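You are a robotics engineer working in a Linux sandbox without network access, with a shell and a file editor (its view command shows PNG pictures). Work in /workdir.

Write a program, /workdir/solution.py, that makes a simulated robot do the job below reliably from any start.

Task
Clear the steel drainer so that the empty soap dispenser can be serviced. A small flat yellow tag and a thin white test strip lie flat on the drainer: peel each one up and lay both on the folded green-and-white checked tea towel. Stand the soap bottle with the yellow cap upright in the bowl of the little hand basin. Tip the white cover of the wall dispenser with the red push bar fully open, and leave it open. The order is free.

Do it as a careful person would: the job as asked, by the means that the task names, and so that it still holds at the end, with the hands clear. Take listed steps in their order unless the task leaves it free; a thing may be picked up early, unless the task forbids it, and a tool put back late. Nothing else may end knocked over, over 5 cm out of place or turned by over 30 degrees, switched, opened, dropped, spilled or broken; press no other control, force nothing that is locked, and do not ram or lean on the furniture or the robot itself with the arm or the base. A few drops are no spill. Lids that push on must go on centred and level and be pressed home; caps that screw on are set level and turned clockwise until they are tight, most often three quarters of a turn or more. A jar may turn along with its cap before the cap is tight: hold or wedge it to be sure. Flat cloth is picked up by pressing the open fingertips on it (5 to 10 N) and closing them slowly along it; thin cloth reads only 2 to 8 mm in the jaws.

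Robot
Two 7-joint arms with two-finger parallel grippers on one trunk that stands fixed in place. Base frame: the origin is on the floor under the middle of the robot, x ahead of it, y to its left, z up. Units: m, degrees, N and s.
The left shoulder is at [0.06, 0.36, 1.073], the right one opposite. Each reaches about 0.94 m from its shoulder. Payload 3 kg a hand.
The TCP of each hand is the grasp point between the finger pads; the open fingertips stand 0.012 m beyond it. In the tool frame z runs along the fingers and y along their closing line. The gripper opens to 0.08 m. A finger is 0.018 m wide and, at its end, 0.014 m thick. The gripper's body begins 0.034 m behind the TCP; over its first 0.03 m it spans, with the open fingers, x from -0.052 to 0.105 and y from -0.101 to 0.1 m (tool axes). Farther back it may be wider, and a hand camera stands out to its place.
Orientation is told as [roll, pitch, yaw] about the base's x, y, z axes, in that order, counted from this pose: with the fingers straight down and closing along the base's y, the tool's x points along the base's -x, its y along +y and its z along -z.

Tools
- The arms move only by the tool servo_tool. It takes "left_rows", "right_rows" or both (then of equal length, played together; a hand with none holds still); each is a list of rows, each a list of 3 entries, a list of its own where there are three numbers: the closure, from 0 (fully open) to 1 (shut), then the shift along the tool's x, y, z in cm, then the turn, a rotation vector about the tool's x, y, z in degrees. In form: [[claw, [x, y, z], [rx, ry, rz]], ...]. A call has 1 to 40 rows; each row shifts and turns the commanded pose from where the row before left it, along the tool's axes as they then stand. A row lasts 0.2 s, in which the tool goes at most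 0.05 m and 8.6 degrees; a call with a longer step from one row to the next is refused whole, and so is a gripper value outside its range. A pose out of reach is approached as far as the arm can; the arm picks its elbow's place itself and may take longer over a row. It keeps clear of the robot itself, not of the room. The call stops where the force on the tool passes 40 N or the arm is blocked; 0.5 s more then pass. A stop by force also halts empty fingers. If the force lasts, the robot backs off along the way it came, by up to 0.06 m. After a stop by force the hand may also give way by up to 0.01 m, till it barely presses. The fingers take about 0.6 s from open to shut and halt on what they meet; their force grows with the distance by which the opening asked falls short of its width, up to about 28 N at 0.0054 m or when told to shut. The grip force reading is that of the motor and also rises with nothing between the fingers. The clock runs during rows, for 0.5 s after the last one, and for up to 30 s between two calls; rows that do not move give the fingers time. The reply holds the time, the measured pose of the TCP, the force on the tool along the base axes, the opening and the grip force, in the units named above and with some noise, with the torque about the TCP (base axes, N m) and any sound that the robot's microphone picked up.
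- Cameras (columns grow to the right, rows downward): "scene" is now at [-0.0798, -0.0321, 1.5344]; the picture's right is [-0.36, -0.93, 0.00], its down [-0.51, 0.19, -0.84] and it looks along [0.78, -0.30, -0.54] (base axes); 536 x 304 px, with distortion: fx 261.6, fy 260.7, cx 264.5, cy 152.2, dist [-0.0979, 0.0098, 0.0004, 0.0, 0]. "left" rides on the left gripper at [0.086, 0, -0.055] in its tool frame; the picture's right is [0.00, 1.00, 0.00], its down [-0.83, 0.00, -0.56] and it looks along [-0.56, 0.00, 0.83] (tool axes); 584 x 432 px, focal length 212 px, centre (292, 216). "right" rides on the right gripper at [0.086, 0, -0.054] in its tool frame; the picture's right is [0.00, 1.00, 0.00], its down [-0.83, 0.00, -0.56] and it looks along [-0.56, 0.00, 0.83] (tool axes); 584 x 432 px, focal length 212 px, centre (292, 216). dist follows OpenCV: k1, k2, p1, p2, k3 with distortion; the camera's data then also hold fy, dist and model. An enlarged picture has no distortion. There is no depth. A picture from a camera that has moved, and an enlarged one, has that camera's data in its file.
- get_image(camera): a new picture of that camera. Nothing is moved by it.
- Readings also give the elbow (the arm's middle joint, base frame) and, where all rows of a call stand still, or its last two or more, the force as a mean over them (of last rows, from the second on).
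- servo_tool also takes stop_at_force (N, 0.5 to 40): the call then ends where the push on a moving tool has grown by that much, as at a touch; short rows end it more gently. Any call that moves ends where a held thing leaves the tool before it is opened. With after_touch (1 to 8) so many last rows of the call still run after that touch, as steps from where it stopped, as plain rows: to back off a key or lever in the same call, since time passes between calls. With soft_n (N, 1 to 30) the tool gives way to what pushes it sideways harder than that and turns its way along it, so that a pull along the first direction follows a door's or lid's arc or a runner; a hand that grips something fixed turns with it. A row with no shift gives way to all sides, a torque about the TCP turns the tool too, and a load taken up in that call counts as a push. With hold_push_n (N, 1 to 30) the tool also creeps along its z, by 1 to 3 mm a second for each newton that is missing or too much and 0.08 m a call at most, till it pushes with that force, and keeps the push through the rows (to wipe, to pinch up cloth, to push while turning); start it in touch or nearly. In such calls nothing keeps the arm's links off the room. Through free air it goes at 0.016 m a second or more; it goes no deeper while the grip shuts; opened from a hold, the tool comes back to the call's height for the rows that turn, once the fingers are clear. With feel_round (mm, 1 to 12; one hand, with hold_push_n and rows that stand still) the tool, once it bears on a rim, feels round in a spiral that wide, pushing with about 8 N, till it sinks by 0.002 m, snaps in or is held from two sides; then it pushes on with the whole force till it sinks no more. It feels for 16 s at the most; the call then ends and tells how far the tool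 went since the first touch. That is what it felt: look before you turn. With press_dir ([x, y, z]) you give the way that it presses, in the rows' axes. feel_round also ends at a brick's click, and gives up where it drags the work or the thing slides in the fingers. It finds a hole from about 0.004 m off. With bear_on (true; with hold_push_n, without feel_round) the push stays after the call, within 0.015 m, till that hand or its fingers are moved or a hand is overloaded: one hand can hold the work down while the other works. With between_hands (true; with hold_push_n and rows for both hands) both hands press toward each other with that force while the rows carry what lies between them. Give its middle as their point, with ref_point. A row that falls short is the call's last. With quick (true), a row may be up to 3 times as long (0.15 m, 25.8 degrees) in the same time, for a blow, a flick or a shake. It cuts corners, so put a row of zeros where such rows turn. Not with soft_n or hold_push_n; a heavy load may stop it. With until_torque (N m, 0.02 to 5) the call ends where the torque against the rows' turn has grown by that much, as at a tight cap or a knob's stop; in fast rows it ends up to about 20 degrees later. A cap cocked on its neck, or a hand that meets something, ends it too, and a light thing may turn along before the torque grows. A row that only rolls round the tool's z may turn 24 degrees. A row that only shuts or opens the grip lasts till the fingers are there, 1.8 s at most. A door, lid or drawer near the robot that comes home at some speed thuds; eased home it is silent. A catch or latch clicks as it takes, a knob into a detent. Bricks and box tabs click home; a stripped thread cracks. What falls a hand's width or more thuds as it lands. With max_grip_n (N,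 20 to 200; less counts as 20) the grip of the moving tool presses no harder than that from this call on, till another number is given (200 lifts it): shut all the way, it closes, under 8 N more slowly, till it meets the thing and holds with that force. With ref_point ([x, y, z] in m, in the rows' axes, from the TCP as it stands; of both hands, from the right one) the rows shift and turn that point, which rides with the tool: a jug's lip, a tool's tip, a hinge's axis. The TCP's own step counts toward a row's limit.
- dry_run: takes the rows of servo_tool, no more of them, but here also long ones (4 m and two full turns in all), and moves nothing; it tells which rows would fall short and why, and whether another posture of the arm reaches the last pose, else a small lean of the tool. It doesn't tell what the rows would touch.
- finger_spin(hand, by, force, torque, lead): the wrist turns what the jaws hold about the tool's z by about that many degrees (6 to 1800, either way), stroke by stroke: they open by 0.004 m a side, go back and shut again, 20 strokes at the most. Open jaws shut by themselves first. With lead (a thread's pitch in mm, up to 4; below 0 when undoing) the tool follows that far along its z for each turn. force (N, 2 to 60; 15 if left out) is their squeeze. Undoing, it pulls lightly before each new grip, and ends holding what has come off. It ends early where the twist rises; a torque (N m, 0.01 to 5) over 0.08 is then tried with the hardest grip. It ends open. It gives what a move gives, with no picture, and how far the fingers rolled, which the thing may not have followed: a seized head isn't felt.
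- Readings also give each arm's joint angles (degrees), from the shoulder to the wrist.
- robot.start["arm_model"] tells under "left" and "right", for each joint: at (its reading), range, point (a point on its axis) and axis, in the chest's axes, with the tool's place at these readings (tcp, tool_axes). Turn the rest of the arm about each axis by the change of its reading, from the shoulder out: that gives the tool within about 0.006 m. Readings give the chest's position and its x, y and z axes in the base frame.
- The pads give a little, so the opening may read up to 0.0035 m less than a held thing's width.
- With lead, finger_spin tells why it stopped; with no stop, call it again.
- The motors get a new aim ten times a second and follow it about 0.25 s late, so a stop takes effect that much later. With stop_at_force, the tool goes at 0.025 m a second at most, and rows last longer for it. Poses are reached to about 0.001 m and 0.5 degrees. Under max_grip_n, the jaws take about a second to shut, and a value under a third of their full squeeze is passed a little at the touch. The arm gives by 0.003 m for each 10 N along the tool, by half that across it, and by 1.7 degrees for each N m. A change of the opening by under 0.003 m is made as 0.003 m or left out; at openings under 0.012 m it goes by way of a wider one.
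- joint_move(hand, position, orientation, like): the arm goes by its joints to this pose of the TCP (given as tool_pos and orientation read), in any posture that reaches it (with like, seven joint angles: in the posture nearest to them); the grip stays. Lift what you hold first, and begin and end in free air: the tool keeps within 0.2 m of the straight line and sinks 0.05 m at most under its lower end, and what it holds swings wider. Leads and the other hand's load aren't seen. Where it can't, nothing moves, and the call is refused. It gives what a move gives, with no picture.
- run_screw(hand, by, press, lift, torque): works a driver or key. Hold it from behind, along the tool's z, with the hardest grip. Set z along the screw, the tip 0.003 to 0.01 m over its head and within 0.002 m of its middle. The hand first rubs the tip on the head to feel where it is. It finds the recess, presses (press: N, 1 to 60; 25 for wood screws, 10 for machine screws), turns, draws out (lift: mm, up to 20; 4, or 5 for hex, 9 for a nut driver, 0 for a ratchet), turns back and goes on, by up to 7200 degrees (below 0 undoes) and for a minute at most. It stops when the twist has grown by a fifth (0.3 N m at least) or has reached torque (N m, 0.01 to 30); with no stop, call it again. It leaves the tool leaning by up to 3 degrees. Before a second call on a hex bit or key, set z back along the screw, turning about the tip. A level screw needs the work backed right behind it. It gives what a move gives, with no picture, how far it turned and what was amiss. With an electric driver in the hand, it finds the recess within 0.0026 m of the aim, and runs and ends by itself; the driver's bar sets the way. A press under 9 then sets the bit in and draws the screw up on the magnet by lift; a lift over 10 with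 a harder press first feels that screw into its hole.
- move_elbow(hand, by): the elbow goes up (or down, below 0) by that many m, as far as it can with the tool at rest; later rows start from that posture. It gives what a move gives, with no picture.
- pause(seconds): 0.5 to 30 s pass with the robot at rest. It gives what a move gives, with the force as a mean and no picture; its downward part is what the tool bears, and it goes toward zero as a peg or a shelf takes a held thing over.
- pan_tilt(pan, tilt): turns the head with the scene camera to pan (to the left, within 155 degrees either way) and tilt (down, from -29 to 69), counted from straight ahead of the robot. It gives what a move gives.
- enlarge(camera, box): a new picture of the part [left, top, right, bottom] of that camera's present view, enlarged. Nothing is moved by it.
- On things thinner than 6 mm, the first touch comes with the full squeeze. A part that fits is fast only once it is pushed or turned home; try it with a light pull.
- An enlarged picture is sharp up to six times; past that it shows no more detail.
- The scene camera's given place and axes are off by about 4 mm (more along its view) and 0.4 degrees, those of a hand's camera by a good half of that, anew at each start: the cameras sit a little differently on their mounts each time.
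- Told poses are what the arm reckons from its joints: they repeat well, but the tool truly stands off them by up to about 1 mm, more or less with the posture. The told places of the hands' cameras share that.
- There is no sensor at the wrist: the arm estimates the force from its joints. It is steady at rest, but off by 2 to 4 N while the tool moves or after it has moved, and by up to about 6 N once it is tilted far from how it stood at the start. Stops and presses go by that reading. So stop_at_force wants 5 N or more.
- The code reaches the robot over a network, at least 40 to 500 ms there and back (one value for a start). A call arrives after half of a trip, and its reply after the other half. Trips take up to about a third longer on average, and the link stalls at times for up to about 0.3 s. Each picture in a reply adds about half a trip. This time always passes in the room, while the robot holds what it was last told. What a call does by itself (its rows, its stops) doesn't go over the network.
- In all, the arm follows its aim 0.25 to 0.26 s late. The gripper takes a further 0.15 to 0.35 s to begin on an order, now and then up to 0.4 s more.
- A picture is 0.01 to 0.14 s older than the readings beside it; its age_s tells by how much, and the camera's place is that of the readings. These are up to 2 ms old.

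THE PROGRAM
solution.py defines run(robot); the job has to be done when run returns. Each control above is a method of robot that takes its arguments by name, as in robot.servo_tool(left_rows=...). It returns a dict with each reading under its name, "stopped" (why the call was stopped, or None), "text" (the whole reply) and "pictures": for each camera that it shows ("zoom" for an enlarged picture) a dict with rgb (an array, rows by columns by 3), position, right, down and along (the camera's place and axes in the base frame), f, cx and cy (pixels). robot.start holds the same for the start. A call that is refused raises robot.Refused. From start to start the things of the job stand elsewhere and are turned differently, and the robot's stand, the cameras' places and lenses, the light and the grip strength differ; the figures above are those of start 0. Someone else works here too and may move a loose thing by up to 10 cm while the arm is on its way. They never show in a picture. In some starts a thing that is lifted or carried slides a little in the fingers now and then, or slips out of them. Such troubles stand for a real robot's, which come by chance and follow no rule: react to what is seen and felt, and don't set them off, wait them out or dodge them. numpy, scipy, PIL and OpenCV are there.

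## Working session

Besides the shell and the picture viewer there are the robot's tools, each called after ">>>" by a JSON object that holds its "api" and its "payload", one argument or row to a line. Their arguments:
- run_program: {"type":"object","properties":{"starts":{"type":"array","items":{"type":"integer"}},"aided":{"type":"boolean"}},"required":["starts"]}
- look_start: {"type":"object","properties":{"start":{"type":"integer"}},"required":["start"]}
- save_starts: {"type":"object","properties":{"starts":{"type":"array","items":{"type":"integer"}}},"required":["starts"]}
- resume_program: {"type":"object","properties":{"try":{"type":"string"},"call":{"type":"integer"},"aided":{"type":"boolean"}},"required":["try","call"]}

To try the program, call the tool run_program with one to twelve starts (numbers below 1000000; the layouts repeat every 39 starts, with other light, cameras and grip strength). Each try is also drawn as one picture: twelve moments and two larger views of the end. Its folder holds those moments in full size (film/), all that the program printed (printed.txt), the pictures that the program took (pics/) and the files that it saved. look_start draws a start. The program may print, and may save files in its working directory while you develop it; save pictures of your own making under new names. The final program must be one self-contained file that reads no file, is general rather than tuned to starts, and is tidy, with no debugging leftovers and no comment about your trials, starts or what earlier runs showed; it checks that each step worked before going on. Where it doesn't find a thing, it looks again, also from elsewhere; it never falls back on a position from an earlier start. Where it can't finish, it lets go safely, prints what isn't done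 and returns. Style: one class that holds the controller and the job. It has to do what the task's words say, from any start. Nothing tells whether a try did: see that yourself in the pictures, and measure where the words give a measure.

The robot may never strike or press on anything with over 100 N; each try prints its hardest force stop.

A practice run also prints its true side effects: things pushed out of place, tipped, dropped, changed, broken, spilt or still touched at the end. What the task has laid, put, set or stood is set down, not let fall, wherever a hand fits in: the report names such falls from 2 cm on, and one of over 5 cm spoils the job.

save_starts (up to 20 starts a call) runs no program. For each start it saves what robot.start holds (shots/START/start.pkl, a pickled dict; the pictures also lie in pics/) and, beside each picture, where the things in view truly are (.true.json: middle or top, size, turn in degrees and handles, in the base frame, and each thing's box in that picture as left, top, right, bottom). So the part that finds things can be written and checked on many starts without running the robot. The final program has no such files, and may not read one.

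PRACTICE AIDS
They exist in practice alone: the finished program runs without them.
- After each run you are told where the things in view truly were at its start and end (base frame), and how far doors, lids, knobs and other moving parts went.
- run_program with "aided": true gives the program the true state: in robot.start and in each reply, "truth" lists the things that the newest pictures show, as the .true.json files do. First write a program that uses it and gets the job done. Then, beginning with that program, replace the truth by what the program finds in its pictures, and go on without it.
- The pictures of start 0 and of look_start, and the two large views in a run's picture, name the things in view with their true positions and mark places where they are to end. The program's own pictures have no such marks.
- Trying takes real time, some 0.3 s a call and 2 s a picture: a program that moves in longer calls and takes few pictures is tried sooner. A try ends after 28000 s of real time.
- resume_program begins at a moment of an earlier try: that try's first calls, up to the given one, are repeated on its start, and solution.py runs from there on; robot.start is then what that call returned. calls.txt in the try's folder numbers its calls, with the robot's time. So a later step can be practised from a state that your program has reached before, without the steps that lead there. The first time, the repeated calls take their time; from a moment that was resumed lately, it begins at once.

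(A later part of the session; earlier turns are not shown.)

>>> {"api": "run_program", "payload": {
  "starts": [2063,2064,2065,2059,2031,2035,2039,2043,2047,2051,2054,2055]
}}

```text
start 2063: the program ran to its end; ended at 293 s after 201 calls; force stops 0; side effects: none; picture: runs/049_start2063/film.png
truly, at the start (base frame, m): plastic code tag middle [0.366, -0.064, 0.913], turned 4.0 degrees; folded tea towel middle [0.846, -0.214, 0.92], turned -57.0 degrees; sanitiser test stick middle [0.619, 0.109, 0.914], turned 37.0 degrees; hand soap refill middle [0.621, -0.123, 0.984], turned 33.0 degrees; hand basin top [0.482, -0.605, 0.78], turned -135.0 degrees; hand soap dispenser cover middle [0.616, -0.627, 1.306], turned to 0.0 degrees (shut 0.0, open 85.0)
truly, at the end (base frame, m): plastic code tag middle [0.795, -0.222, 0.93], turned -58.0 degrees; folded tea towel middle [0.846, -0.214, 0.92], turned -57.0 degrees; sanitiser test stick middle [0.861, -0.197, 0.931], turned -28.0 degrees; hand soap refill middle [0.462, -0.621, 0.852], turned -2.0 degrees; hand basin top [0.482, -0.605, 0.78], turned -135.0 degrees; hand soap dispenser cover middle [0.588, -0.6, 1.448], turned to 85.0 degrees (shut 0.0, open 85.0); hand soap push bar middle [0.498, -0.509, 1.475], slid to -0.0 (shut 0.0, open 0.012)
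truly, parts that move: hand soap dispenser cover turns from 0 (shut) to 85 (open) degrees: 0 at the start, 0 to 85 on the way, 85 at the end; hand soap push bar slides from 0 (shut) to 12 (open) mm: -0 at the start, -0 to -0 on the way, -0 at the end; hand sanitiser dispenser cover turns from 0 (shut) to 85 (open) degrees: 0 at the start, 0 to 0 on the way, 0 at the end; hand sanitiser push bar slides from 0 (shut) to 12 (open) mm: -0 at the start, -0 to -0 on the way, -0 at the end
Trouble: the tag is not in the fingers.
The job is done.

start 2064: the program ran to its end; ended at 272 s after 177 calls; force stops 0; side effects: none; picture: runs/049_start2064/film.png
truly, at the start (base frame, m): plastic code tag middle [0.6, 0.313, 0.913], turned -21.0 degrees; folded tea towel middle [0.662, 0.48, 0.92], turned -50.0 degrees; sanitiser test stick middle [0.389, 0.479, 0.914], turned -77.0 degrees; hand soap refill middle [0.591, 0.216, 0.984], turned 123.0 degrees; hand basin top [0.768, -0.087, 0.78], turned -90.0 degrees; hand soap dispenser cover middle [0.879, -0.008, 1.306], turned to 0.0 degrees (shut 0.0, open 85.0)
truly, at the end (base frame, m): plastic code tag middle [0.668, 0.507, 0.93], turned -36.0 degrees; folded tea towel middle [0.662, 0.48, 0.92], turned -50.0 degrees; sanitiser test stick middle [0.626, 0.453, 0.931], turned -66.0 degrees; hand soap refill middle [0.764, -0.114, 0.852], turned 88.0 degrees; hand soap dispenser cover middle [0.84, -0.008, 1.448], turned to 85.0 degrees (shut 0.0, open 85.0); upper linen drawer middle [0.623, -0.69, 1.074], slid to 0.0 (shut 0.0, open 0.336)
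truly, parts that move: hand soap dispenser cover turns from 0 (shut) to 85 (open) degrees: 0 at the start, 0 to 85 on the way, 85 at the end; hand sanitiser dispenser cover turns from 0 (shut) to 85 (open) degrees: 0 at the start, 0 to 0 on the way, 0 at the end; upper linen drawer slides from 0 (shut) to 336 (open) mm: 0 at the start, 0 to 0 on the way, 0 at the end; hand soap push bar slides from 0 (shut) to 12 (open) mm: -0 at the start, -0 to -0 on the way, -0 at the end; hand sanitiser push bar slides from 0 (shut) to 12 (open) mm: -0 at the start, -0 to -0 on the way, -0 at the end; right door of the right wall cupboard slides from 0 (shut) to 380 (open) mm: 0 at the start, 0 to 0 on the way, 0 at the end
The job is done.

start 2065: the program ran to its end; ended at 301 s after 208 calls; force stops 0; side effects: none; picture: runs/049_start2065/film.png
truly, at the start (base frame, m): plastic code tag middle [0.473, -0.227, 0.913], turned -43.0 degrees; folded tea towel middle [0.957, -0.172, 0.92], turned -64.0 degrees; sanitiser test stick middle [0.67, 0.047, 0.914], turned -145.0 degrees; hand soap refill middle [0.652, -0.225, 0.984], turned 108.0 degrees; hand basin top [0.482, -0.675, 0.78], turned -135.0 degrees; hand soap dispenser cover middle [0.616, -0.698, 1.306], turned to 0.0 degrees (shut 0.0, open 85.0)
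truly, at the end (base frame, m): plastic code tag middle [0.948, -0.211, 0.93], turned 11.0 degrees; folded tea towel middle [0.957, -0.172, 0.92], turned -64.0 degrees; sanitiser test stick middle [0.943, -0.154, 0.931], turned 173.0 degrees; hand soap refill middle [0.462, -0.693, 0.852], turned 73.0 degrees; hand soap dispenser cover middle [0.588, -0.67, 1.448], turned to 85.0 degrees (shut 0.0, open 85.0); hand soap push bar middle [0.498, -0.58, 1.474], slid to -0.0 (shut 0.0, open 0.012)
truly, parts that move: hand soap dispenser cover turns from 0 (shut) to 85 (open) degrees: 0 at the start, 0 to 85 on the way, 85 at the end; hand soap push bar slides from 0 (shut) to 12 (open) mm: -0 at the start, -0 to -0 on the way, -0 at the end; hand sanitiser dispenser cover turns from 0 (shut) to 85 (open) degrees: 0 at the start, 0 to 0 on the way, 0 at the end; hand sanitiser push bar slides from 0 (shut) to 12 (open) mm: -0 at the start, -0 to -0 on the way, -0 at the end; towel dispenser cover turns from 0 (shut) to 54 (open) degrees: 0 at the start, 0 to 0 on the way, 0 at the end; right door of the right wall cupboard slides from 0 (shut) to 380 (open) mm: 0 at the start, 0 to 0 on the way, 0 at the end
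Trouble: the hand does not see the tag where it was.
The job is done.

start 2059: the program ran to its end; ended at 323 s after 210 calls; force stops 0; side effects: none; picture: runs/049_start2059/film.png
truly, at the start (base frame, m): plastic code tag middle [0.564, 0.067, 0.913], turned -127.0 degrees; folded tea towel middle [0.798, -0.019, 0.92], turned 71.0 degrees; sanitiser test stick middle [0.638, 0.066, 0.914], turned 36.0 degrees; hand soap refill middle [0.699, -0.277, 0.984], turned 109.0 degrees; hand basin top [0.552, -0.605, 0.78], turned -135.0 degrees; hand soap dispenser cover middle [0.686, -0.627, 1.306], turned to 0.0 degrees (shut 0.0, open 85.0)
truly, at the end (base frame, m): plastic code tag middle [0.808, -0.072, 0.93], turned -19.0 degrees; folded tea towel middle [0.798, -0.019, 0.92], turned 71.0 degrees; sanitiser test stick middle [0.789, -0.015, 0.931], turned 39.0 degrees; hand soap refill middle [0.532, -0.619, 0.852], turned 75.0 degrees; hand soap dispenser cover middle [0.659, -0.6, 1.448], turned to 85.0 degrees (shut 0.0, open 85.0); hand soap push bar middle [0.568, -0.509, 1.474], slid to -0.0 (shut 0.0, open 0.012)
truly, parts that move: hand soap dispenser cover turns from 0 (shut) to 85 (open) degrees: 0 at the start, 0 to 85 on the way, 85 at the end; hand soap push bar slides from 0 (shut) to 12 (open) mm: -0 at the start, -0 to -0 on the way, -0 at the end; hand sanitiser dispenser cover turns from 0 (shut) to 85 (open) degrees: 0 at the start, 0 to 0 on the way, 0 at the end; hand sanitiser push bar slides from 0 (shut) to 12 (open) mm: -0 at the start, -0 to -0 on the way, -0 at the end; right door of the right wall cupboard slides from 0 (shut) to 380 (open) mm: 0 at the start, 0 to 0 on the way, 0 at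 the end
Trouble: the tag is not in the fingers.
The job is done.

start 2031: the program ran to its end; ended at 248 s after 175 calls; force stops 0; side effects: none; picture: runs/049_start2031/film.png
truly, at the start (base frame, m): plastic code tag middle [0.672, -0.284, 0.913], turned -133.0 degrees; folded tea towel middle [0.851, 0.052, 0.92], turned -86.0 degrees; sanitiser test stick middle [0.701, -0.007, 0.914], turned -51.0 degrees; hand soap refill middle [0.753, -0.218, 0.984], turned -106.0 degrees; hand basin top [0.482, -0.675, 0.78], turned -135.0 degrees; hand soap dispenser cover middle [0.616, -0.698, 1.306], turned to 0.0 degrees (shut 0.0, open 85.0)
truly, at the end (base frame, m): plastic code tag middle [0.827, 0.018, 0.93], turned 2.0 degrees; folded tea towel middle [0.851, 0.052, 0.92], turned -87.0 degrees; sanitiser test stick middle [0.846, 0.076, 0.931], turned -30.0 degrees; hand soap refill middle [0.459, -0.691, 0.852], turned -141.0 degrees; hand soap dispenser cover middle [0.588, -0.67, 1.448], turned to 85.0 degrees (shut 0.0, open 85.0); hand soap push bar middle [0.498, -0.58, 1.474], slid to -0.0 (shut 0.0, open 0.012)
truly, parts that move: hand soap dispenser cover turns from 0 (shut) to 85 (open) degrees: 0 at the start, 0 to 85 on the way, 85 at the end; hand soap push bar slides from 0 (shut) to 12 (open) mm: -0 at the start, -0 to -0 on the way, -0 at the end; hand sanitiser dispenser cover turns from 0 (shut) to 85 (open) degrees: 0 at the start, 0 to 0 on the way, 0 at the end; hand sanitiser push bar slides from 0 (shut) to 12 (open) mm: -0 at the start, -0 to -0 on the way, -0 at the end
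The job is done.

start 2035: the program ran to its end; ended at 259 s after 170 calls; force stops 0; side effects: none; picture: runs/049_start2035/film.png
truly, at the start (base frame, m): plastic code tag middle [0.604, 0.078, 0.913], turned 51.0 degrees; folded tea towel middle [0.748, 0.235, 0.92], turned -62.0 degrees; sanitiser test stick middle [0.366, 0.135, 0.914], turned 179.0 degrees; hand soap refill middle [0.516, 0.27, 0.984], turned 149.0 degrees; hand basin top [0.768, -0.287, 0.78], turned -90.0 degrees; hand soap dispenser cover middle [0.879, -0.208, 1.306], turned to 0.0 degrees (shut 0.0, open 85.0)
truly, at the end (base frame, m): plastic code tag middle [0.709, 0.253, 0.93], turned 39.0 degrees; folded tea towel middle [0.748, 0.235, 0.92], turned -62.0 degrees; sanitiser test stick middle [0.755, 0.215, 0.931], turned -123.0 degrees; hand soap refill middle [0.764, -0.313, 0.852], turned 114.0 degrees; hand soap dispenser cover middle [0.84, -0.208, 1.448], turned to 85.0 degrees (shut 0.0, open 85.0); hand soap push bar middle [0.712, -0.208, 1.475], slid to -0.0 (shut 0.0, open 0.012)
truly, parts that move: hand soap dispenser cover turns from 0 (shut) to 85 (open) degrees: 0 at the start, 0 to 85 on the way, 85 at the end; hand soap push bar slides from 0 (shut) to 12 (open) mm: -0 at the start, -0 to -0 on the way, -0 at the end; hand sanitiser dispenser cover turns from 0 (shut) to 85 (open) degrees: 0 at the start, 0 to 0 on the way, 0 at the end; hand sanitiser push bar slides from 0 (shut) to 12 (open) mm: -0 at the start, -0 to -0 on the way, -0 at the end
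The job is done.

start 2039: the program ran to its end; ended at 354 s after 245 calls; force stops 0; side effects: none; picture: runs/049_start2039/film.png
truly, at the start (base frame, m): plastic code tag middle [0.38, 0.277, 0.913], turned 140.0 degrees; folded tea towel middle [0.324, 0.531, 0.92], turned 122.0 degrees; sanitiser test stick middle [0.269, 0.34, 0.914], turned -57.0 degrees; hand soap refill middle [0.614, 0.287, 0.984], turned 8.0 degrees; hand basin top [0.718, -0.137, 0.78], turned -90.0 degrees; hand soap dispenser cover middle [0.829, -0.058, 1.306], turned to 0.0 degrees (shut 0.0, open 85.0)
truly, at the end (base frame, m): plastic code tag middle [0.353, 0.565, 0.93], turned 136.0 degrees; folded tea towel middle [0.324, 0.531, 0.92], turned 121.0 degrees; sanitiser test stick middle [0.313, 0.52, 0.931], turned -27.0 degrees; hand soap refill middle [0.72, -0.162, 0.852], turned -62.0 degrees; hand soap dispenser cover middle [0.79, -0.058, 1.448], turned to 85.0 degrees (shut 0.0, open 85.0); upper linen drawer middle [0.573, -0.74, 1.074], slid to 0.0 (shut 0.0, open 0.336)
truly, parts that move: hand soap dispenser cover turns from 0 (shut) to 85 (open) degrees: 0 at the start, 0 to 85 on the way, 85 at the end; hand soap push bar slides from 0 (shut) to 12 (open) mm: -0 at the start, -0 to -0 on the way, -0 at the end; hand sanitiser dispenser cover turns from 0 (shut) to 85 (open) degrees: 0 at the start, 0 to 0 on the way, 0 at the end; hand sanitiser push bar slides from 0 (shut) to 12 (open) mm: -0 at the start, -0 to -0 on the way, -0 at the end; upper linen drawer slides from 0 (shut) to 336 (open) mm: 0 at the start, 0 to 0 on the way, 0 at the end; sink tap spout turns from 0 (shut) to 88 (open) degrees: 0 at the start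, 0 to 0 on the way, 0 at the end; sink tap lever turns from 0 (shut) to 30 (open) degrees: -0 at the start, -0 to -0 on the way, -0 at the end
Trouble: the tag is not in the fingers.
The job is done.

start 2043: the program ran to its end; ended at 355 s after 200 calls; force stops 0; side effects: none; picture: runs/049_start2043/film.png
truly, at the start (base frame, m): plastic code tag middle [0.409, -0.245, 0.913], turned -57.0 degrees; folded tea towel middle [0.817, -0.12, 0.92], turned 167.0 degrees; sanitiser test stick middle [0.359, -0.144, 0.914], turned 90.0 degrees; hand soap refill middle [0.494, -0.033, 0.984], turned 78.0 degrees; hand basin top [0.411, -0.675, 0.78], turned -135.0 degrees; hand soap dispenser cover middle [0.545, -0.698, 1.306], turned to 0.0 degrees (shut 0.0, open 85.0)
truly, at the end (base frame, m): plastic code tag middle [0.785, -0.123, 0.93], turned -88.0 degrees; folded tea towel middle [0.817, -0.12, 0.92], turned 167.0 degrees; sanitiser test stick middle [0.829, -0.069, 0.931], turned 180.0 degrees; hand soap refill middle [0.391, -0.692, 0.852], turned 44.0 degrees; hand basin top [0.411, -0.675, 0.78], turned -135.0 degrees; hand soap dispenser cover middle [0.518, -0.67, 1.448], turned to 85.0 degrees (shut 0.0, open 85.0); hand soap push bar middle [0.427, -0.58, 1.475], slid to -0.0 (shut 0.0, open 0.012)
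truly, parts that move: hand soap dispenser cover turns from 0 (shut) to 85 (open) degrees: 0 at the start, 0 to 85 on the way, 85 at the end; hand soap push bar slides from 0 (shut) to 12 (open) mm: -0 at the start, -0 to -0 on the way, -0 at the end; hand sanitiser dispenser cover turns from 0 (shut) to 85 (open) degrees: 0 at the start, 0 to 0 on the way, 0 at the end; hand sanitiser push bar slides from 0 (shut) to 12 (open) mm: -0 at the start, -0 to -0 on the way, -0 at the end; valve plunger slides from 0 (shut) to 5 (open) mm: -0 at the start, -0 to -0 on the way, -0 at the end
Trouble: the bottle is not in the fingers.
The job is done.

start 2047: the program ran to its end; ended at 289 s after 164 calls; force stops 0; side effects: none; picture: runs/049_start2047/film.png
truly, at the start (base frame, m): plastic code tag middle [0.399, -0.055, 0.913], turned 133.0 degrees; folded tea towel middle [0.689, -0.272, 0.92], turned -103.0 degrees; sanitiser test stick middle [0.553, 0.191, 0.914], turned -161.0 degrees; hand soap refill middle [0.51, 0.004, 0.984], turned -120.0 degrees; hand basin top [0.411, -0.605, 0.78], turned -135.0 degrees; hand soap dispenser cover middle [0.545, -0.627, 1.306], turned to 0.0 degrees (shut 0.0, open 85.0)
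truly, at the end (base frame, m): plastic code tag middle [0.655, -0.295, 0.93], turned 150.0 degrees; folded tea towel middle [0.689, -0.272, 0.92], turned -103.0 degrees; sanitiser test stick middle [0.69, -0.251, 0.931], turned 138.0 degrees; hand soap refill middle [0.389, -0.619, 0.852], turned 165.0 degrees; hand soap dispenser cover middle [0.518, -0.6, 1.448], turned to 85.0 degrees (shut 0.0, open 85.0); hand soap push bar middle [0.427, -0.509, 1.475], slid to -0.0 (shut 0.0, open 0.012)
truly, parts that move: hand soap dispenser cover turns from 0 (shut) to 85 (open) degrees: 0 at the start, 0 to 85 on the way, 85 at the end; hand soap push bar slides from 0 (shut) to 12 (open) mm: -0 at the start, -0 to -0 on the way, -0 at the end; hand sanitiser dispenser cover turns from 0 (shut) to 85 (open) degrees: 0 at the start, 0 to 0 on the way, 0 at the end; hand sanitiser push bar slides from 0 (shut) to 12 (open) mm: -0 at the start, -0 to -0 on the way, -0 at the end
The job is done.

start 2051: the program ran to its end; ended at 231 s after 166 calls; force stops 0; side effects: none; picture: runs/049_start2051/film.png
truly, at the start (base frame, m): plastic code tag middle [0.464, 0.268, 0.913], turned -173.0 degrees; folded tea towel middle [0.76, 0.596, 0.92], turned 9.0 degrees; sanitiser test stick middle [0.547, 0.307, 0.914], turned -98.0 degrees; hand soap refill middle [0.619, 0.203, 0.984], turned -2.0 degrees; hand basin top [0.768, -0.087, 0.78], turned -90.0 degrees; hand soap dispenser cover middle [0.879, -0.008, 1.306], turned to 0.0 degrees (shut 0.0, open 85.0)
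truly, at the end (base frame, m): plastic code tag middle [0.765, 0.555, 0.93], turned -174.0 degrees; folded tea towel middle [0.76, 0.596, 0.92], turned 9.0 degrees; sanitiser test stick middle [0.753, 0.618, 0.931], turned -142.0 degrees; hand soap refill middle [0.766, -0.113, 0.852], turned -37.0 degrees; hand soap dispenser cover middle [0.84, -0.008, 1.448], turned to 85.0 degrees (shut 0.0, open 85.0); upper linen drawer middle [0.623, -0.69, 1.074], slid to 0.0 (shut 0.0, open 0.336)
truly, parts that move: hand soap dispenser cover turns from 0 (shut) to 85 (open) degrees: 0 at the start, 0 to 85 on the way, 85 at the end; hand soap push bar slides from 0 (shut) to 12 (open) mm: -0 at the start, -0 to -0 on the way, -0 at the end; hand sanitiser dispenser cover turns from 0 (shut) to 85 (open) degrees: 0 at the start, 0 to 0 on the way, 0 at the end; hand sanitiser push bar slides from 0 (shut) to 12 (open) mm: -0 at the start, -0 to -0 on the way, -0 at the end; upper linen drawer slides from 0 (shut) to 336 (open) mm: 0 at the start, 0 to 0 on the way, 0 at the end; valve plunger slides from 0 (shut) to 5 (open) mm: -0 at the start, -0 to -0 on the way, -0 at the end; sink tap spout turns from 0 (shut) to 88 (open) degrees: 0 at the start, 0 to 0 on the way, 0 at the end
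The job is done.

start 2054: the program ran to its end; ended at 284 s after 175 calls; force stops 0; side effects: none; picture: runs/049_start2054/film.png
truly, at the start (base frame, m): plastic code tag middle [0.484, 0.094, 0.913], turned 70.0 degrees; folded tea towel middle [0.796, 0.39, 0.92], turned 133.0 degrees; sanitiser test stick middle [0.449, 0.489, 0.914], turned 87.0 degrees; hand soap refill middle [0.767, 0.161, 0.984], turned -131.0 degrees; hand soap dispenser cover middle [0.929, -0.158, 1.306], turned to 0.0 degrees (shut 0.0, open 85.0)
truly, at the end (base frame, m): plastic code tag middle [0.765, 0.407, 0.93], turned 56.0 degrees; folded tea towel middle [0.796, 0.39, 0.92], turned 133.0 degrees; sanitiser test stick middle [0.815, 0.383, 0.931], turned 72.0 degrees; hand soap refill middle [0.819, -0.262, 0.852], turned -161.0 degrees; hand soap dispenser cover middle [0.89, -0.158, 1.448], turned to 85.0 degrees (shut 0.0, open 85.0); hand soap push bar middle [0.762, -0.158, 1.475], slid to -0.0 (shut 0.0, open 0.012)
truly, parts that move: hand soap dispenser cover turns from 0 (shut) to 85 (open) degrees: 0 at the start, 0 to 85 on the way, 85 at the end; hand soap push bar slides from 0 (shut) to 12 (open) mm: -0 at the start, -0 to -0 on the way, -0 at the end; hand sanitiser dispenser cover turns from 0 (shut) to 85 (open) degrees: 0 at the start, 0 to 0 on the way, 0 at the end; hand sanitiser push bar slides from 0 (shut) to 12 (open) mm: -0 at the start, -0 to -0 on the way, -0 at the end; right door of the right wall cupboard slides from 0 (shut) to 380 (open) mm: 0 at the start, 0 to 0 on the way, 0 at the end
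The job is done.

start 2055: the program ran to its end; ended at 242 s after 175 calls; force stops 0; side effects: none; picture: runs/049_start2055/film.png
truly, at the start (base frame, m): plastic code tag middle [0.435, -0.057, 0.913], turned -158.0 degrees; folded tea towel middle [0.766, 0.063, 0.92], turned -147.0 degrees; sanitiser test stick middle [0.539, 0.021, 0.914], turned -161.0 degrees; hand soap refill middle [0.81, -0.339, 0.984], turned -36.0 degrees; hand basin top [0.552, -0.605, 0.78], turned -135.0 degrees; hand soap dispenser cover middle [0.686, -0.627, 1.306], turned to 0.0 degrees (shut 0.0, open 85.0)
truly, at the end (base frame, m): plastic code tag middle [0.742, 0.031, 0.93], turned 122.0 degrees; folded tea towel middle [0.765, 0.063, 0.92], turned -147.0 degrees; sanitiser test stick middle [0.754, 0.088, 0.931], turned 180.0 degrees; hand soap refill middle [0.53, -0.62, 0.852], turned -71.0 degrees; hand soap dispenser cover middle [0.659, -0.6, 1.448], turned to 85.0 degrees (shut 0.0, open 85.0); hand soap push bar middle [0.568, -0.509, 1.475], slid to -0.0 (shut 0.0, open 0.012)
truly, parts that move: hand soap dispenser cover turns from 0 (shut) to 85 (open) degrees: 0 at the start, 0 to 85 on the way, 85 at the end; hand soap push bar slides from 0 (shut) to 12 (open) mm: -0 at the start, -0 to -0 on the way, -0 at the end; hand sanitiser dispenser cover turns from 0 (shut) to 85 (open) degrees: 0 at the start, 0 to 0 on the way, 0 at the end; hand sanitiser push bar slides from 0 (shut) to 12 (open) mm: -0 at the start, -0 to -0 on the way, -0 at the end
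The job is done.
```

```bash
cd /workdir; cat > dev/ends.py <<'E'
import sys,glob,cv2,numpy as np
rows=[]
for r in sorted(glob.glob('/workdir/runs/%s_*'%sys.argv[1])):
    z=sorted(glob.glob(r+'/pics/*_zoom.png'))[-5:]
    ims=[cv2.resize(cv2.imread(f),(190,150),interpolation=cv2.INTER_AREA) for f in (z[0],z[1],z[-1])]
    im=np.hstack(ims); cv2.putText(im,r.split('start')[1],(3,14),0,0.5,(0,255,255),2); rows.append(im)
while len(rows)%2: rows.append(0*rows[0])
cv2.imwrite('/workdir/view/e.png',np.vstack([np.hstack(rows[i:i+2]) for i in range(0,len(rows),2)]))
E
python dev/ends.py 049
```

```text
(no output)
```

View /workdir/view/e.png

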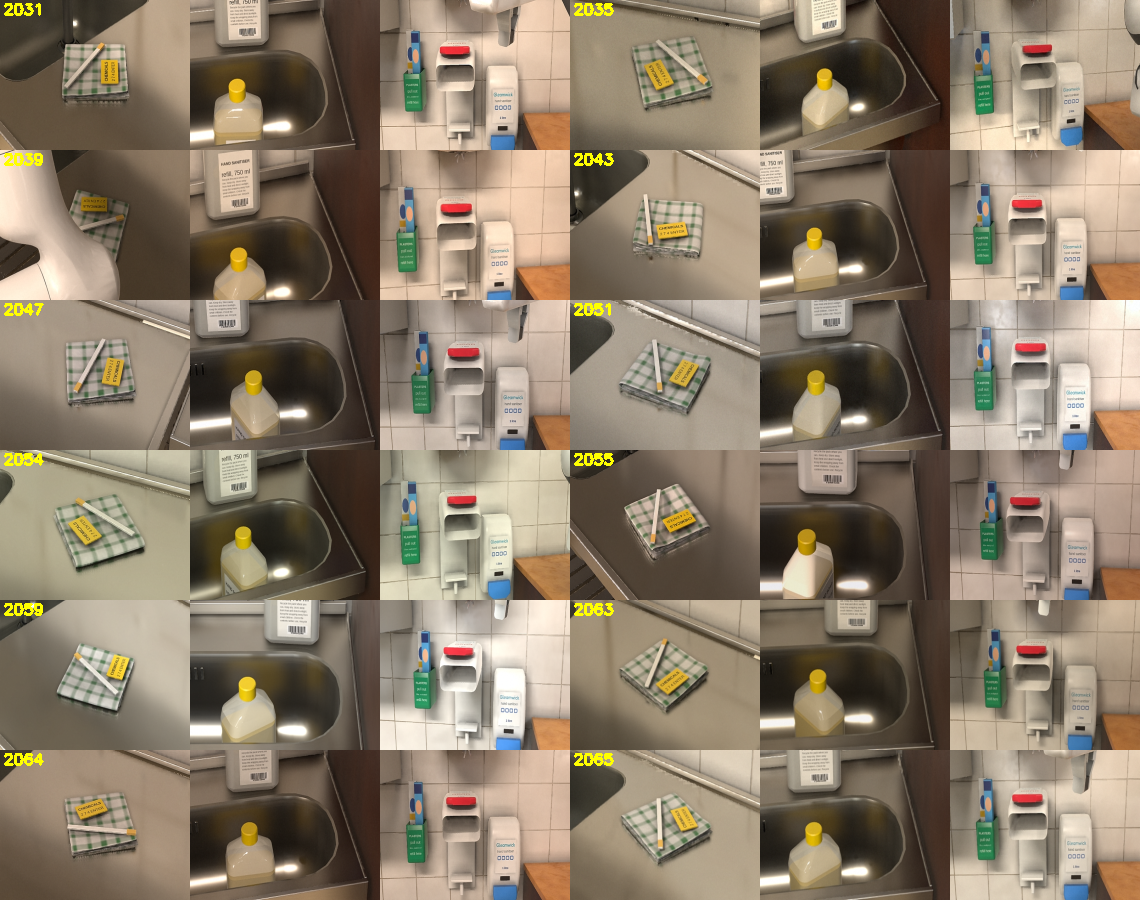

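>>> {"api": "run_program", "payload": {
  "starts": [3900,3901,3902,3904,3905,3906,3908,3909,3910,3912,3913,3914]
}}

```text
start 3900: the program ran to its end; ended at 242 s after 171 calls; force stops 0; side effects: none; picture: runs/050_start3900/film.png
truly, at the start (base frame, m): plastic code tag middle [0.655, 0.122, 0.913], turned -78.0 degrees; folded tea towel middle [0.759, -0.03, 0.92], turned -62.0 degrees; sanitiser test stick middle [0.766, 0.256, 0.914], turned 136.0 degrees; hand soap refill middle [0.849, -0.208, 0.984], turned -58.0 degrees; hand basin top [0.552, -0.534, 0.78], turned -135.0 degrees; hand soap dispenser cover middle [0.686, -0.556, 1.306], turned to 0.0 degrees (shut 0.0, open 85.0)
truly, at the end (base frame, m): plastic code tag middle [0.713, -0.027, 0.93], turned -79.0 degrees; folded tea towel middle [0.759, -0.03, 0.92], turned -62.0 degrees; sanitiser test stick middle [0.785, -0.022, 0.931], turned 132.0 degrees; hand soap refill middle [0.533, -0.55, 0.852], turned -94.0 degrees; hand soap dispenser cover middle [0.659, -0.529, 1.448], turned to 85.0 degrees (shut 0.0, open 85.0); hand soap push bar middle [0.568, -0.438, 1.475], slid to -0.0 (shut 0.0, open 0.012)
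truly, parts that move: hand soap dispenser cover turns from 0 (shut) to 85 (open) degrees: 0 at the start, 0 to 85 on the way, 85 at the end; hand soap push bar slides from 0 (shut) to 12 (open) mm: -0 at the start, -0 to -0 on the way, -0 at the end; hand sanitiser dispenser cover turns from 0 (shut) to 85 (open) degrees: 0 at the start, 0 to 0 on the way, 0 at the end; hand sanitiser push bar slides from 0 (shut) to 12 (open) mm: -0 at the start, -0 to -0 on the way, -0 at the end; towel dispenser cover turns from 0 (shut) to 54 (open) degrees: 0 at the start, 0 to 0 on the way, 0 at the end; right door of the right wall cupboard slides from 0 (shut) to 380 (open) mm: 0 at the start, 0 to 0 on the way, 0 at the end
The job is done.

start 3901: the program ran to its end; ended at 664 s after 369 calls; force stops 0; side effects: none; picture: runs/050_start3901/film.png
truly, at the start (base frame, m): plastic code tag middle [0.267, -0.176, 0.913], turned 114.0 degrees; folded tea towel middle [0.795, -0.239, 0.92], turned 158.0 degrees; sanitiser test stick middle [0.528, 0.049, 0.914], turned 100.0 degrees; hand soap refill middle [0.354, -0.344, 0.984], turned -49.0 degrees; hand basin top [0.34, -0.746, 0.78], turned -135.0 degrees; hand soap dispenser cover middle [0.474, -0.768, 1.306], turned to 0.0 degrees (shut 0.0, open 85.0)
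truly, at the end (base frame, m): plastic code tag middle [0.77, -0.25, 0.93], turned 142.0 degrees; folded tea towel middle [0.795, -0.239, 0.92], turned 158.0 degrees; sanitiser test stick middle [0.806, -0.214, 0.931], turned 128.0 degrees; hand soap refill middle [0.318, -0.764, 0.852], turned -117.0 degrees; hand soap dispenser cover middle [0.447, -0.741, 1.448], turned to 84.7 degrees (shut 0.0, open 85.0); hand soap push bar middle [0.356, -0.65, 1.474], slid to -0.0 (shut 0.0, open 0.012)
truly, parts that move: hand soap dispenser cover turns from 0 (shut) to 85 (open) degrees: 0 at the start, 0 to 85 on the way, 84.7 at the end; hand sanitiser dispenser cover turns from 0 (shut) to 85 (open) degrees: 0 at the start, 0 to 0 on the way, 0 at the end; hand sanitiser push bar slides from 0 (shut) to 12 (open) mm: -0 at the start, -0 to -0 on the way, -0 at the end; hand soap push bar slides from 0 (shut) to 12 (open) mm: -0 at the start, -0 to -0 on the way, -0 at the end
Trouble: the bottle is not in the fingers.
Trouble: the bottle is not in the fingers.
The job is done.

start 3902: the program ran to its end; ended at 276 s after 175 calls; force stops 0; side effects: none; picture: runs/050_start3902/film.png
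truly, at the start (base frame, m): plastic code tag middle [0.146, 0.683, 0.913], turned -124.0 degrees; folded tea towel middle [0.265, 1.067, 0.92], turned -92.0 degrees; sanitiser test stick middle [0.124, 0.783, 0.914], turned -136.0 degrees; hand soap refill middle [0.276, 0.754, 0.984], turned 32.0 degrees; hand basin top [0.675, 0.623, 0.78], turned -45.0 degrees; hand soap dispenser cover middle [0.698, 0.757, 1.306], turned to 0.0 degrees (shut 0.0, open 85.0); right door of the right wall cupboard middle [0.121, 0.902, 1.834], slid to 0.0 (shut 0.0, open 0.38)
truly, at the end (base frame, m): plastic code tag middle [0.273, 1.038, 0.93], turned -166.0 degrees; folded tea towel middle [0.265, 1.067, 0.92], turned -92.0 degrees; sanitiser test stick middle [0.257, 1.095, 0.931], turned -153.0 degrees; hand soap refill middle [0.689, 0.601, 0.852], turned -4.0 degrees; hand soap dispenser cover middle [0.67, 0.73, 1.448], turned to 85.0 degrees (shut 0.0, open 85.0)
truly, parts that move: hand soap dispenser cover turns from 0 (shut) to 85 (open) degrees: 0 at the start, 0 to 85 on the way, 85 at the end; right door of the right wall cupboard slides from 0 (shut) to 380 (open) mm: 0 at the start, 0 to 0 on the way, 0 at the end; towel dispenser cover turns from 0 (shut) to 54 (open) degrees: 0 at the start, 0 to 0 on the way, 0 at the end; hand soap push bar slides from 0 (shut) to 12 (open) mm: -0 at the start, -0 to -0 on the way, -0 at the end; hand sanitiser dispenser cover turns from 0 (shut) to 85 (open) degrees: 0 at the start, 0 to 0 on the way, 0 at the end; hand sanitiser push bar slides from 0 (shut) to 12 (open) mm: -0 at the start, -0 to -0 on the way, -0 at the end
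The job is done.

start 3904: the program ran to its end; ended at 336 s after 199 calls; force stops 0; side effects: none; picture: runs/050_start3904/film.png
truly, at the start (base frame, m): plastic code tag middle [0.554, 0.11, 0.913], turned 29.0 degrees; folded tea towel middle [0.851, -0.212, 0.92], turned -102.0 degrees; sanitiser test stick middle [0.509, -0.082, 0.914], turned 32.0 degrees; hand soap refill middle [0.655, -0.25, 0.984], turned -19.0 degrees; hand basin top [0.482, -0.605, 0.78], turned -135.0 degrees; hand soap dispenser cover middle [0.616, -0.627, 1.306], turned to 0.0 degrees (shut 0.0, open 85.0)
truly, at the end (base frame, m): plastic code tag middle [0.806, -0.218, 0.93], turned 76.0 degrees; folded tea towel middle [0.851, -0.212, 0.92], turned -102.0 degrees; sanitiser test stick middle [0.871, -0.225, 0.931], turned 46.0 degrees; hand soap refill middle [0.462, -0.62, 0.852], turned -54.0 degrees; hand soap dispenser cover middle [0.588, -0.6, 1.448], turned to 85.0 degrees (shut 0.0, open 85.0); hand soap push bar middle [0.498, -0.509, 1.474], slid to -0.0 (shut 0.0, open 0.012)
truly, parts that move: hand soap dispenser cover turns from 0 (shut) to 85 (open) degrees: 0 at the start, 0 to 85 on the way, 85 at the end; hand soap push bar slides from 0 (shut) to 12 (open) mm: -0 at the start, -0 to -0 on the way, -0 at the end; hand sanitiser dispenser cover turns from 0 (shut) to 85 (open) degrees: 0 at the start, 0 to 0 on the way, 0 at the end; hand sanitiser push bar slides from 0 (shut) to 12 (open) mm: -0 at the start, -0 to -0 on the way, -0 at the end; valve plunger slides from 0 (shut) to 5 (open) mm: -0 at the start, -0 to -0 on the way, -0 at the end; towel dispenser cover turns from 0 (shut) to 54 (open) degrees: 0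 at the start, 0 to 0 on the way, 0 at the end
Trouble: the tag is not in the fingers.
The job is done.

start 3905: the program ran to its end; ended at 260 s after 162 calls; force stops 0; side effects: none; picture: runs/050_start3905/film.png
truly, at the start (base frame, m): plastic code tag middle [0.547, -0.231, 0.913], turned 87.0 degrees; folded tea towel middle [0.965, -0.247, 0.92], turned -9.0 degrees; sanitiser test stick middle [0.775, 0.004, 0.914], turned -134.0 degrees; hand soap refill middle [0.806, -0.489, 0.984], turned 44.0 degrees; hand soap dispenser cover middle [0.757, -0.768, 1.306], turned to 0.0 degrees (shut 0.0, open 85.0)
truly, at the end (base frame, m): plastic code tag middle [0.936, -0.283, 0.93], turned 169.0 degrees; folded tea towel middle [0.965, -0.247, 0.92], turned -9.0 degrees; sanitiser test stick middle [0.971, -0.22, 0.931], turned -174.0 degrees; hand soap refill middle [0.605, -0.764, 0.852], turned 4.0 degrees; hand soap dispenser cover middle [0.73, -0.741, 1.448], turned to 85.0 degrees (shut 0.0, open 85.0)
truly, parts that move: hand soap dispenser cover turns from 0 (shut) to 85 (open) degrees: 0 at the start, 0 to 85 on the way, 85 at the end; hand soap push bar slides from 0 (shut) to 12 (open) mm: -0 at the start, -0 to -0 on the way, -0 at the end; hand sanitiser dispenser cover turns from 0 (shut) to 85 (open) degrees: 0 at the start, 0 to 0 on the way, 0 at the end; hand sanitiser push bar slides from 0 (shut) to 12 (open) mm: -0 at the start, -0 to -0 on the way, -0 at the end; towel dispenser cover turns from 0 (shut) to 54 (open) degrees: 0 at the start, 0 to 0 on the way, 0 at the end; right door of the right wall cupboard slides from 0 (shut) to 380 (open) mm: 0 at the start, 0 to 0 on the way, 0 at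 the end
The job is done.

start 3906: the program ran to its end; ended at 237 s after 165 calls; force stops 0; side effects: none; picture: runs/050_start3906/film.png
truly, at the start (base frame, m): plastic code tag middle [0.788, -0.054, 0.913], turned 90.0 degrees; folded tea towel middle [0.881, 0.327, 0.92], turned 86.0 degrees; sanitiser test stick middle [0.626, 0.18, 0.914], turned 42.0 degrees; hand soap refill middle [0.683, 0.034, 0.984], turned 34.0 degrees; hand basin top [0.623, -0.463, 0.78], turned -135.0 degrees; hand soap dispenser cover middle [0.757, -0.486, 1.306], turned to 0.0 degrees (shut 0.0, open 85.0)
truly, at the end (base frame, m): plastic code tag middle [0.858, 0.313, 0.93], turned 98.0 degrees; folded tea towel middle [0.881, 0.327, 0.92], turned 86.0 degrees; sanitiser test stick middle [0.89, 0.368, 0.931], turned 9.0 degrees; hand soap refill middle [0.606, -0.48, 0.852], turned -1.0 degrees; hand soap dispenser cover middle [0.73, -0.458, 1.448], turned to 85.0 degrees (shut 0.0, open 85.0); hand soap push bar middle [0.639, -0.367, 1.475], slid to -0.0 (shut 0.0, open 0.012)
truly, parts that move: hand soap dispenser cover turns from 0 (shut) to 85 (open) degrees: 0 at the start, 0 to 85 on the way, 85 at the end; hand soap push bar slides from 0 (shut) to 12 (open) mm: -0 at the start, -0 to -0 on the way, -0 at the end; hand sanitiser dispenser cover turns from 0 (shut) to 85 (open) degrees: 0 at the start, 0 to 0 on the way, 0 at the end; hand sanitiser push bar slides from 0 (shut) to 12 (open) mm: -0 at the start, -0 to -0 on the way, -0 at the end
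The job is done.

start 3908: the program ran to its end; ended at 257 s after 183 calls; force stops 0; side effects: none; picture: runs/050_start3908/film.png
truly, at the start (base frame, m): plastic code tag middle [0.489, -0.092, 0.913], turned -79.0 degrees; folded tea towel middle [0.703, -0.24, 0.92], turned -124.0 degrees; sanitiser test stick middle [0.467, 0.049, 0.914], turned -147.0 degrees; hand soap refill middle [0.529, -0.291, 0.984], turned -138.0 degrees; hand basin top [0.411, -0.605, 0.78], turned -135.0 degrees; hand soap dispenser cover middle [0.545, -0.627, 1.306], turned to 0.0 degrees (shut 0.0, open 85.0)
truly, at the end (base frame, m): plastic code tag middle [0.662, -0.231, 0.93], turned -110.0 degrees; folded tea towel middle [0.703, -0.24, 0.92], turned -124.0 degrees; sanitiser test stick middle [0.712, -0.251, 0.931], turned -95.0 degrees; hand soap refill middle [0.391, -0.622, 0.852], turned -172.0 degrees; hand basin top [0.411, -0.605, 0.78], turned -135.0 degrees; hand soap dispenser cover middle [0.518, -0.6, 1.448], turned to 85.0 degrees (shut 0.0, open 85.0); hand soap push bar middle [0.427, -0.509, 1.475], slid to -0.0 (shut 0.0, open 0.012); towel dispenser cover middle [0.449, -0.557, 1.812], turned to 0.0 degrees (shut 0.0, open 54.0)
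truly, parts that move: hand soap dispenser cover turns from 0 (shut) to 85 (open) degrees: 0 at the start, 0 to 85 on the way, 85 at the end; hand soap push bar slides from 0 (shut) to 12 (open) mm: -0 at the start, -0 to -0 on the way, -0 at the end; hand sanitiser dispenser cover turns from 0 (shut) to 85 (open) degrees: 0 at the start, 0 to 0 on the way, 0 at the end; hand sanitiser push bar slides from 0 (shut) to 12 (open) mm: -0 at the start, -0 to -0 on the way, -0 at the end; right door of the right wall cupboard slides from 0 (shut) to 380 (open) mm: 0 at the start, 0 to 0 on the way, 0 at the end; towel dispenser cover turns from 0 (shut) to 54 (open) degrees: 0 at the start, 0 to 0 on the way, 0 at the end
The job is done.

start 3909: the program ran to its end; ended at 358 s after 222 calls; force stops 0; side effects: none; picture: runs/050_start3909/film.png
truly, at the start (base frame, m): plastic code tag middle [0.533, 0.31, 0.913], turned 153.0 degrees; folded tea towel middle [0.629, 0.779, 0.92], turned -139.0 degrees; sanitiser test stick middle [0.397, 0.373, 0.914], turned 116.0 degrees; hand soap refill middle [0.534, 0.578, 0.984], turned 22.0 degrees; hand soap dispenser cover middle [0.879, 0.092, 1.306], turned to 0.0 degrees (shut 0.0, open 85.0); upper linen drawer middle [0.623, -0.59, 1.074], slid to 0.0 (shut 0.0, open 0.336); hand sanitiser push bar middle [0.841, -0.086, 1.18], slid to -0.0 (shut 0.0, open 0.012); hand sanitiser dispenser cover middle [0.879, -0.086, 1.306], turned to 0.0 degrees (shut 0.0, open 85.0)
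truly, at the end (base frame, m): plastic code tag middle [0.612, 0.751, 0.93], turned 144.0 degrees; folded tea towel middle [0.629, 0.779, 0.92], turned -139.0 degrees; sanitiser test stick middle [0.638, 0.802, 0.931], turned 160.0 degrees; hand soap refill middle [0.769, -0.01, 0.852], turned -45.0 degrees; hand soap dispenser cover middle [0.84, 0.092, 1.448], turned to 85.0 degrees (shut 0.0, open 85.0); upper linen drawer middle [0.623, -0.59, 1.074], slid to 0.0 (shut 0.0, open 0.336)
truly, parts that move: hand soap dispenser cover turns from 0 (shut) to 85 (open) degrees: 0 at the start, 0 to 85 on the way, 85 at the end; upper linen drawer slides from 0 (shut) to 336 (open) mm: 0 at the start, 0 to 0 on the way, 0 at the end; hand sanitiser push bar slides from 0 (shut) to 12 (open) mm: -0 at the start, -0 to -0 on the way, -0 at the end; hand sanitiser dispenser cover turns from 0 (shut) to 85 (open) degrees: 0 at the start, 0 to 0 on the way, 0 at the end; hand soap push bar slides from 0 (shut) to 12 (open) mm: -0 at the start, -0 to -0 on the way, -0 at the end
Trouble: the bottle is not in the fingers.
Trouble: the left arm was stopped: stopped (left hand): the held thing left the tool; the commanded pose is now the measured one.
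The job is done.

start 3910: the program ran to its end; ended at 366 s after 190 calls; force stops 0; side effects: none; picture: runs/050_start3910/film.png
truly, at the start (base frame, m): plastic code tag middle [0.321, -0.002, 0.913], turned -65.0 degrees; folded tea towel middle [0.514, 0.377, 0.92], turned 124.0 degrees; sanitiser test stick middle [0.402, 0.056, 0.914], turned -108.0 degrees; hand soap refill middle [0.649, 0.022, 0.984], turned -7.0 degrees; hand soap dispenser cover middle [0.879, -0.308, 1.306], turned to 0.0 degrees (shut 0.0, open 85.0); one-litre jug middle [0.769, 0.243, 1.601], turned -136.0 degrees
truly, at the end (base frame, m): plastic code tag middle [0.56, 0.378, 0.93], turned -74.0 degrees; folded tea towel middle [0.514, 0.377, 0.92], turned 124.0 degrees; sanitiser test stick middle [0.5, 0.371, 0.931], turned -91.0 degrees; hand soap refill middle [0.766, -0.413, 0.852], turned -42.0 degrees; hand soap dispenser cover middle [0.84, -0.308, 1.448], turned to 85.0 degrees (shut 0.0, open 85.0); hand soap push bar middle [0.712, -0.308, 1.475], slid to -0.0 (shut 0.0, open 0.012)
truly, parts that move: hand soap dispenser cover turns from 0 (shut) to 85 (open) degrees: 0 at the start, 0 to 85 on the way, 85 at the end; hand soap push bar slides from 0 (shut) to 12 (open) mm: -0 at the start, -0 to -0 on the way, -0 at the end; hand sanitiser dispenser cover turns from 0 (shut) to 85 (open) degrees: 0 at the start, 0 to 0 on the way, 0 at the end; hand sanitiser push bar slides from 0 (shut) to 12 (open) mm: -0 at the start, -0 to -0 on the way, -0 at the end; right door of the right wall cupboard slides from 0 (shut) to 380 (open) mm: 0 at the start, 0 to 0 on the way, 0 at the end
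Trouble: the tag is not in the fingers.
The job is done.

start 3912: the program ran to its end; ended at 379 s after 233 calls; force stops 0; side effects: none; picture: runs/050_start3912/film.png
truly, at the start (base frame, m): plastic code tag middle [0.66, 0.079, 0.913], turned -9.0 degrees; folded tea towel middle [0.514, 0.538, 0.92], turned -33.0 degrees; sanitiser test stick middle [0.447, 0.277, 0.914], turned 109.0 degrees; hand soap refill middle [0.592, 0.203, 0.984], turned 29.0 degrees; hand soap dispenser cover middle [0.929, -0.158, 1.306], turned to 0.0 degrees (shut 0.0, open 85.0)
truly, at the end (base frame, m): plastic code tag middle [0.51, 0.497, 0.93], turned -19.0 degrees; folded tea towel middle [0.514, 0.538, 0.92], turned -33.0 degrees; sanitiser test stick middle [0.521, 0.557, 0.931], turned 179.0 degrees; hand soap refill middle [0.815, -0.263, 0.852], turned -18.0 degrees; hand soap dispenser cover middle [0.89, -0.158, 1.448], turned to 85.0 degrees (shut 0.0, open 85.0); hand soap push bar middle [0.762, -0.158, 1.475], slid to -0.0 (shut 0.0, open 0.012)
truly, parts that move: hand soap dispenser cover turns from 0 (shut) to 85 (open) degrees: 0 at the start, 0 to 85 on the way, 85 at the end; hand soap push bar slides from 0 (shut) to 12 (open) mm: -0 at the start, -0 to -0 on the way, -0 at the end; hand sanitiser dispenser cover turns from 0 (shut) to 85 (open) degrees: 0 at the start, 0 to 0 on the way, 0 at the end; hand sanitiser push bar slides from 0 (shut) to 12 (open) mm: -0 at the start, -0 to -0 on the way, -0 at the end; right door of the right wall cupboard slides from 0 (shut) to 380 (open) mm: 0 at the start, 0 to 0 on the way, 0 at the end; upper linen drawer slides from 0 (shut) to 336 (open) mm: 0 at the start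, 0 to 0 on the way, 0 at the end
Trouble: the bottle is not in the fingers.
Trouble: the tag is not in the fingers.
The job is done.

start 3913: the program ran to its end; ended at 256 s after 167 calls; force stops 0; side effects: none; picture: runs/050_start3913/film.png
truly, at the start (base frame, m): plastic code tag middle [0.359, 0.038, 0.913], turned 55.0 degrees; folded tea towel middle [0.672, 0.322, 0.92], turned -2.0 degrees; sanitiser test stick middle [0.346, 0.31, 0.914], turned 179.0 degrees; hand soap refill middle [0.607, 0.134, 0.984], turned 35.0 degrees; hand basin top [0.768, -0.287, 0.78], turned -90.0 degrees; hand soap dispenser cover middle [0.879, -0.208, 1.306], turned to 0.0 degrees (shut 0.0, open 85.0)
truly, at the end (base frame, m): plastic code tag middle [0.703, 0.292, 0.93], turned 72.0 degrees; folded tea towel middle [0.672, 0.322, 0.92], turned -2.0 degrees; sanitiser test stick middle [0.651, 0.319, 0.931], turned -122.0 degrees; hand soap refill middle [0.764, -0.312, 0.852], turned 1.0 degrees; hand soap dispenser cover middle [0.84, -0.208, 1.448], turned to 85.0 degrees (shut 0.0, open 85.0); hand soap push bar middle [0.712, -0.208, 1.475], slid to -0.0 (shut 0.0, open 0.012)
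truly, parts that move: hand soap dispenser cover turns from 0 (shut) to 85 (open) degrees: 0 at the start, 0 to 85 on the way, 85 at the end; hand soap push bar slides from 0 (shut) to 12 (open) mm: -0 at the start, -0 to -0 on the way, -0 at the end; hand sanitiser dispenser cover turns from 0 (shut) to 85 (open) degrees: 0 at the start, 0 to 0 on the way, 0 at the end; hand sanitiser push bar slides from 0 (shut) to 12 (open) mm: -0 at the start, -0 to -0 on the way, -0 at the end
The job is done.

start 3914: the program ran to its end; ended at 256 s after 187 calls; force stops 0; side effects: none; picture: runs/050_start3914/film.png
truly, at the start (base frame, m): plastic code tag middle [0.836, 0.014, 0.913], turned 142.0 degrees; folded tea towel middle [0.893, 0.27, 0.92], turned 60.0 degrees; sanitiser test stick middle [0.709, 0.021, 0.914], turned 98.0 degrees; hand soap refill middle [0.89, -0.155, 0.984], turned 149.0 degrees; hand basin top [0.623, -0.463, 0.78], turned -135.0 degrees; hand soap dispenser cover middle [0.757, -0.485, 1.306], turned to 0.0 degrees (shut 0.0, open 85.0)
truly, at the end (base frame, m): plastic code tag middle [0.867, 0.243, 0.93], turned 152.0 degrees; folded tea towel middle [0.893, 0.27, 0.92], turned 60.0 degrees; sanitiser test stick middle [0.912, 0.282, 0.931], turned 118.0 degrees; hand soap refill middle [0.607, -0.481, 0.852], turned 113.0 degrees; hand soap dispenser cover middle [0.73, -0.458, 1.448], turned to 85.0 degrees (shut 0.0, open 85.0); hand soap push bar middle [0.639, -0.367, 1.474], slid to -0.0 (shut 0.0, open 0.012)
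truly, parts that move: hand soap dispenser cover turns from 0 (shut) to 85 (open) degrees: 0 at the start, 0 to 85 on the way, 85 at the end; hand soap push bar slides from 0 (shut) to 12 (open) mm: -0 at the start, -0 to -0 on the way, -0 at the end; hand sanitiser dispenser cover turns from 0 (shut) to 85 (open) degrees: 0 at the start, 0 to 0 on the way, 0 at the end; hand sanitiser push bar slides from 0 (shut) to 12 (open) mm: -0 at the start, -0 to -0 on the way, -0 at the end
The job is done.
```

```bash
cd /workdir/runs; sed -n 25,85p 050_start3909/calls.txt | cut -c1-200; ls 050_start3909/pics | grep png | tr '\n' ' '; echo; ls 050_start3901/pics | grep png | grep -v zoom| tr '\n' ' '
```

```text
25 30.1 s enlarge
26 35.1 s pan_tilt
27 35.4 s enlarge
28 44.5 s joint_move
29 45.9 s joint_move
30 47.4 s joint_move
31 48.8 s joint_move
32 50.9 s servo_tool
33 51.1 s get_image
34 52.6 s servo_tool
35 52.9 s get_image
36 54.1 s servo_tool
37 55.9 s servo_tool
38 57.8 s servo_tool
39 59.6 s servo_tool
40 61.3 s pause
41 62.1 s joint_move
42 63.8 s pause
43 65.2 s pan_tilt
44 65.5 s enlarge
45 67.0 s pan_tilt
46 67.3 s enlarge
47 68.9 s pan_tilt
48 69.1 s enlarge
49 70.7 s pan_tilt
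50 70.9 s enlarge
51 72.4 s pan_tilt
52 72.6 s enlarge
53 74.5 s pan_tilt
54 74.7 s enlarge
55 76.2 s pan_tilt
56 76.5 s enlarge
57 78.1 s pan_tilt
58 78.3 s enlarge
59 79.8 s pan_tilt
60 80.0 s enlarge
61 82.2 s joint_move
62 83.8 s joint_move
63 86.0 s servo_tool
64 86.2 s get_image
65 88.8 s joint_move
66 90.3 s joint_move
67 91.7 s joint_move
68 93.2 s joint_move
69 94.7 s joint_move
70 96.1 s joint_move
71 97.2 s servo_tool
72 97.5 s get_image
73 100.2 s joint_move
74 101.8 s joint_move
75 103.3 s joint_move
76 104.4 s servo_tool
77 104.7 s get_image
78 114.0 s joint_move
79 115.4 s joint_move
80 116.7 s joint_move
81 118.1 s servo_tool
82 118.3 s get_image
83 119.8 s servo_tool
84 120.0 s get_image
85 121.5 s servo_tool
000_left.png 000_right.png 000_scene.png 002_zoom.png 004_zoom.png 014_left.png 023_zoom.png 025_zoom.png 027_zoom.png 030_zoom.png 033_zoom.png 041_left.png 043_left.png 054_zoom.png 056_zoom.png 059_zoom.png 061_zoom.png 063_zoom.png 066_zoom.png 068_zoom.png 070_zoom.png 073_zoom.png 078_left.png 088_left.png 094_left.png 100_left.png 102_left.png 118_left.png 127_zoom.png 130_zoom.png 132_zoom.png 134_zoom.png 141_left.png 143_left.png 151_left.png 158_left.png 166_zoom.png 168_zoom.png 171_zoom.png 173_zoom.png 187_left.png 190_left.png 198_left.png 204_left.png 214_zoom.png 216_zoom.png 218_zoom.png 220_zoom.png 232_left.png 241_left.png 251_zoom.png 253_zoom.png 255_zoom.png 257_zoom.png 259_zoom.png 
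000_left.png 000_right.png 000_scene.png 015_right.png 046_right.png 049_right.png 098_right.png 110_left.png 121_right.png 187_right.png 204_right.png 206_right.png 242_right.png 254_right.png 256_right.png 270_right.png 307_right.png 309_right.png 316_right.png 323_right.png 344_right.png 346_right.png 353_right.png 360_right.png 390_right.png 399_right.png 
```

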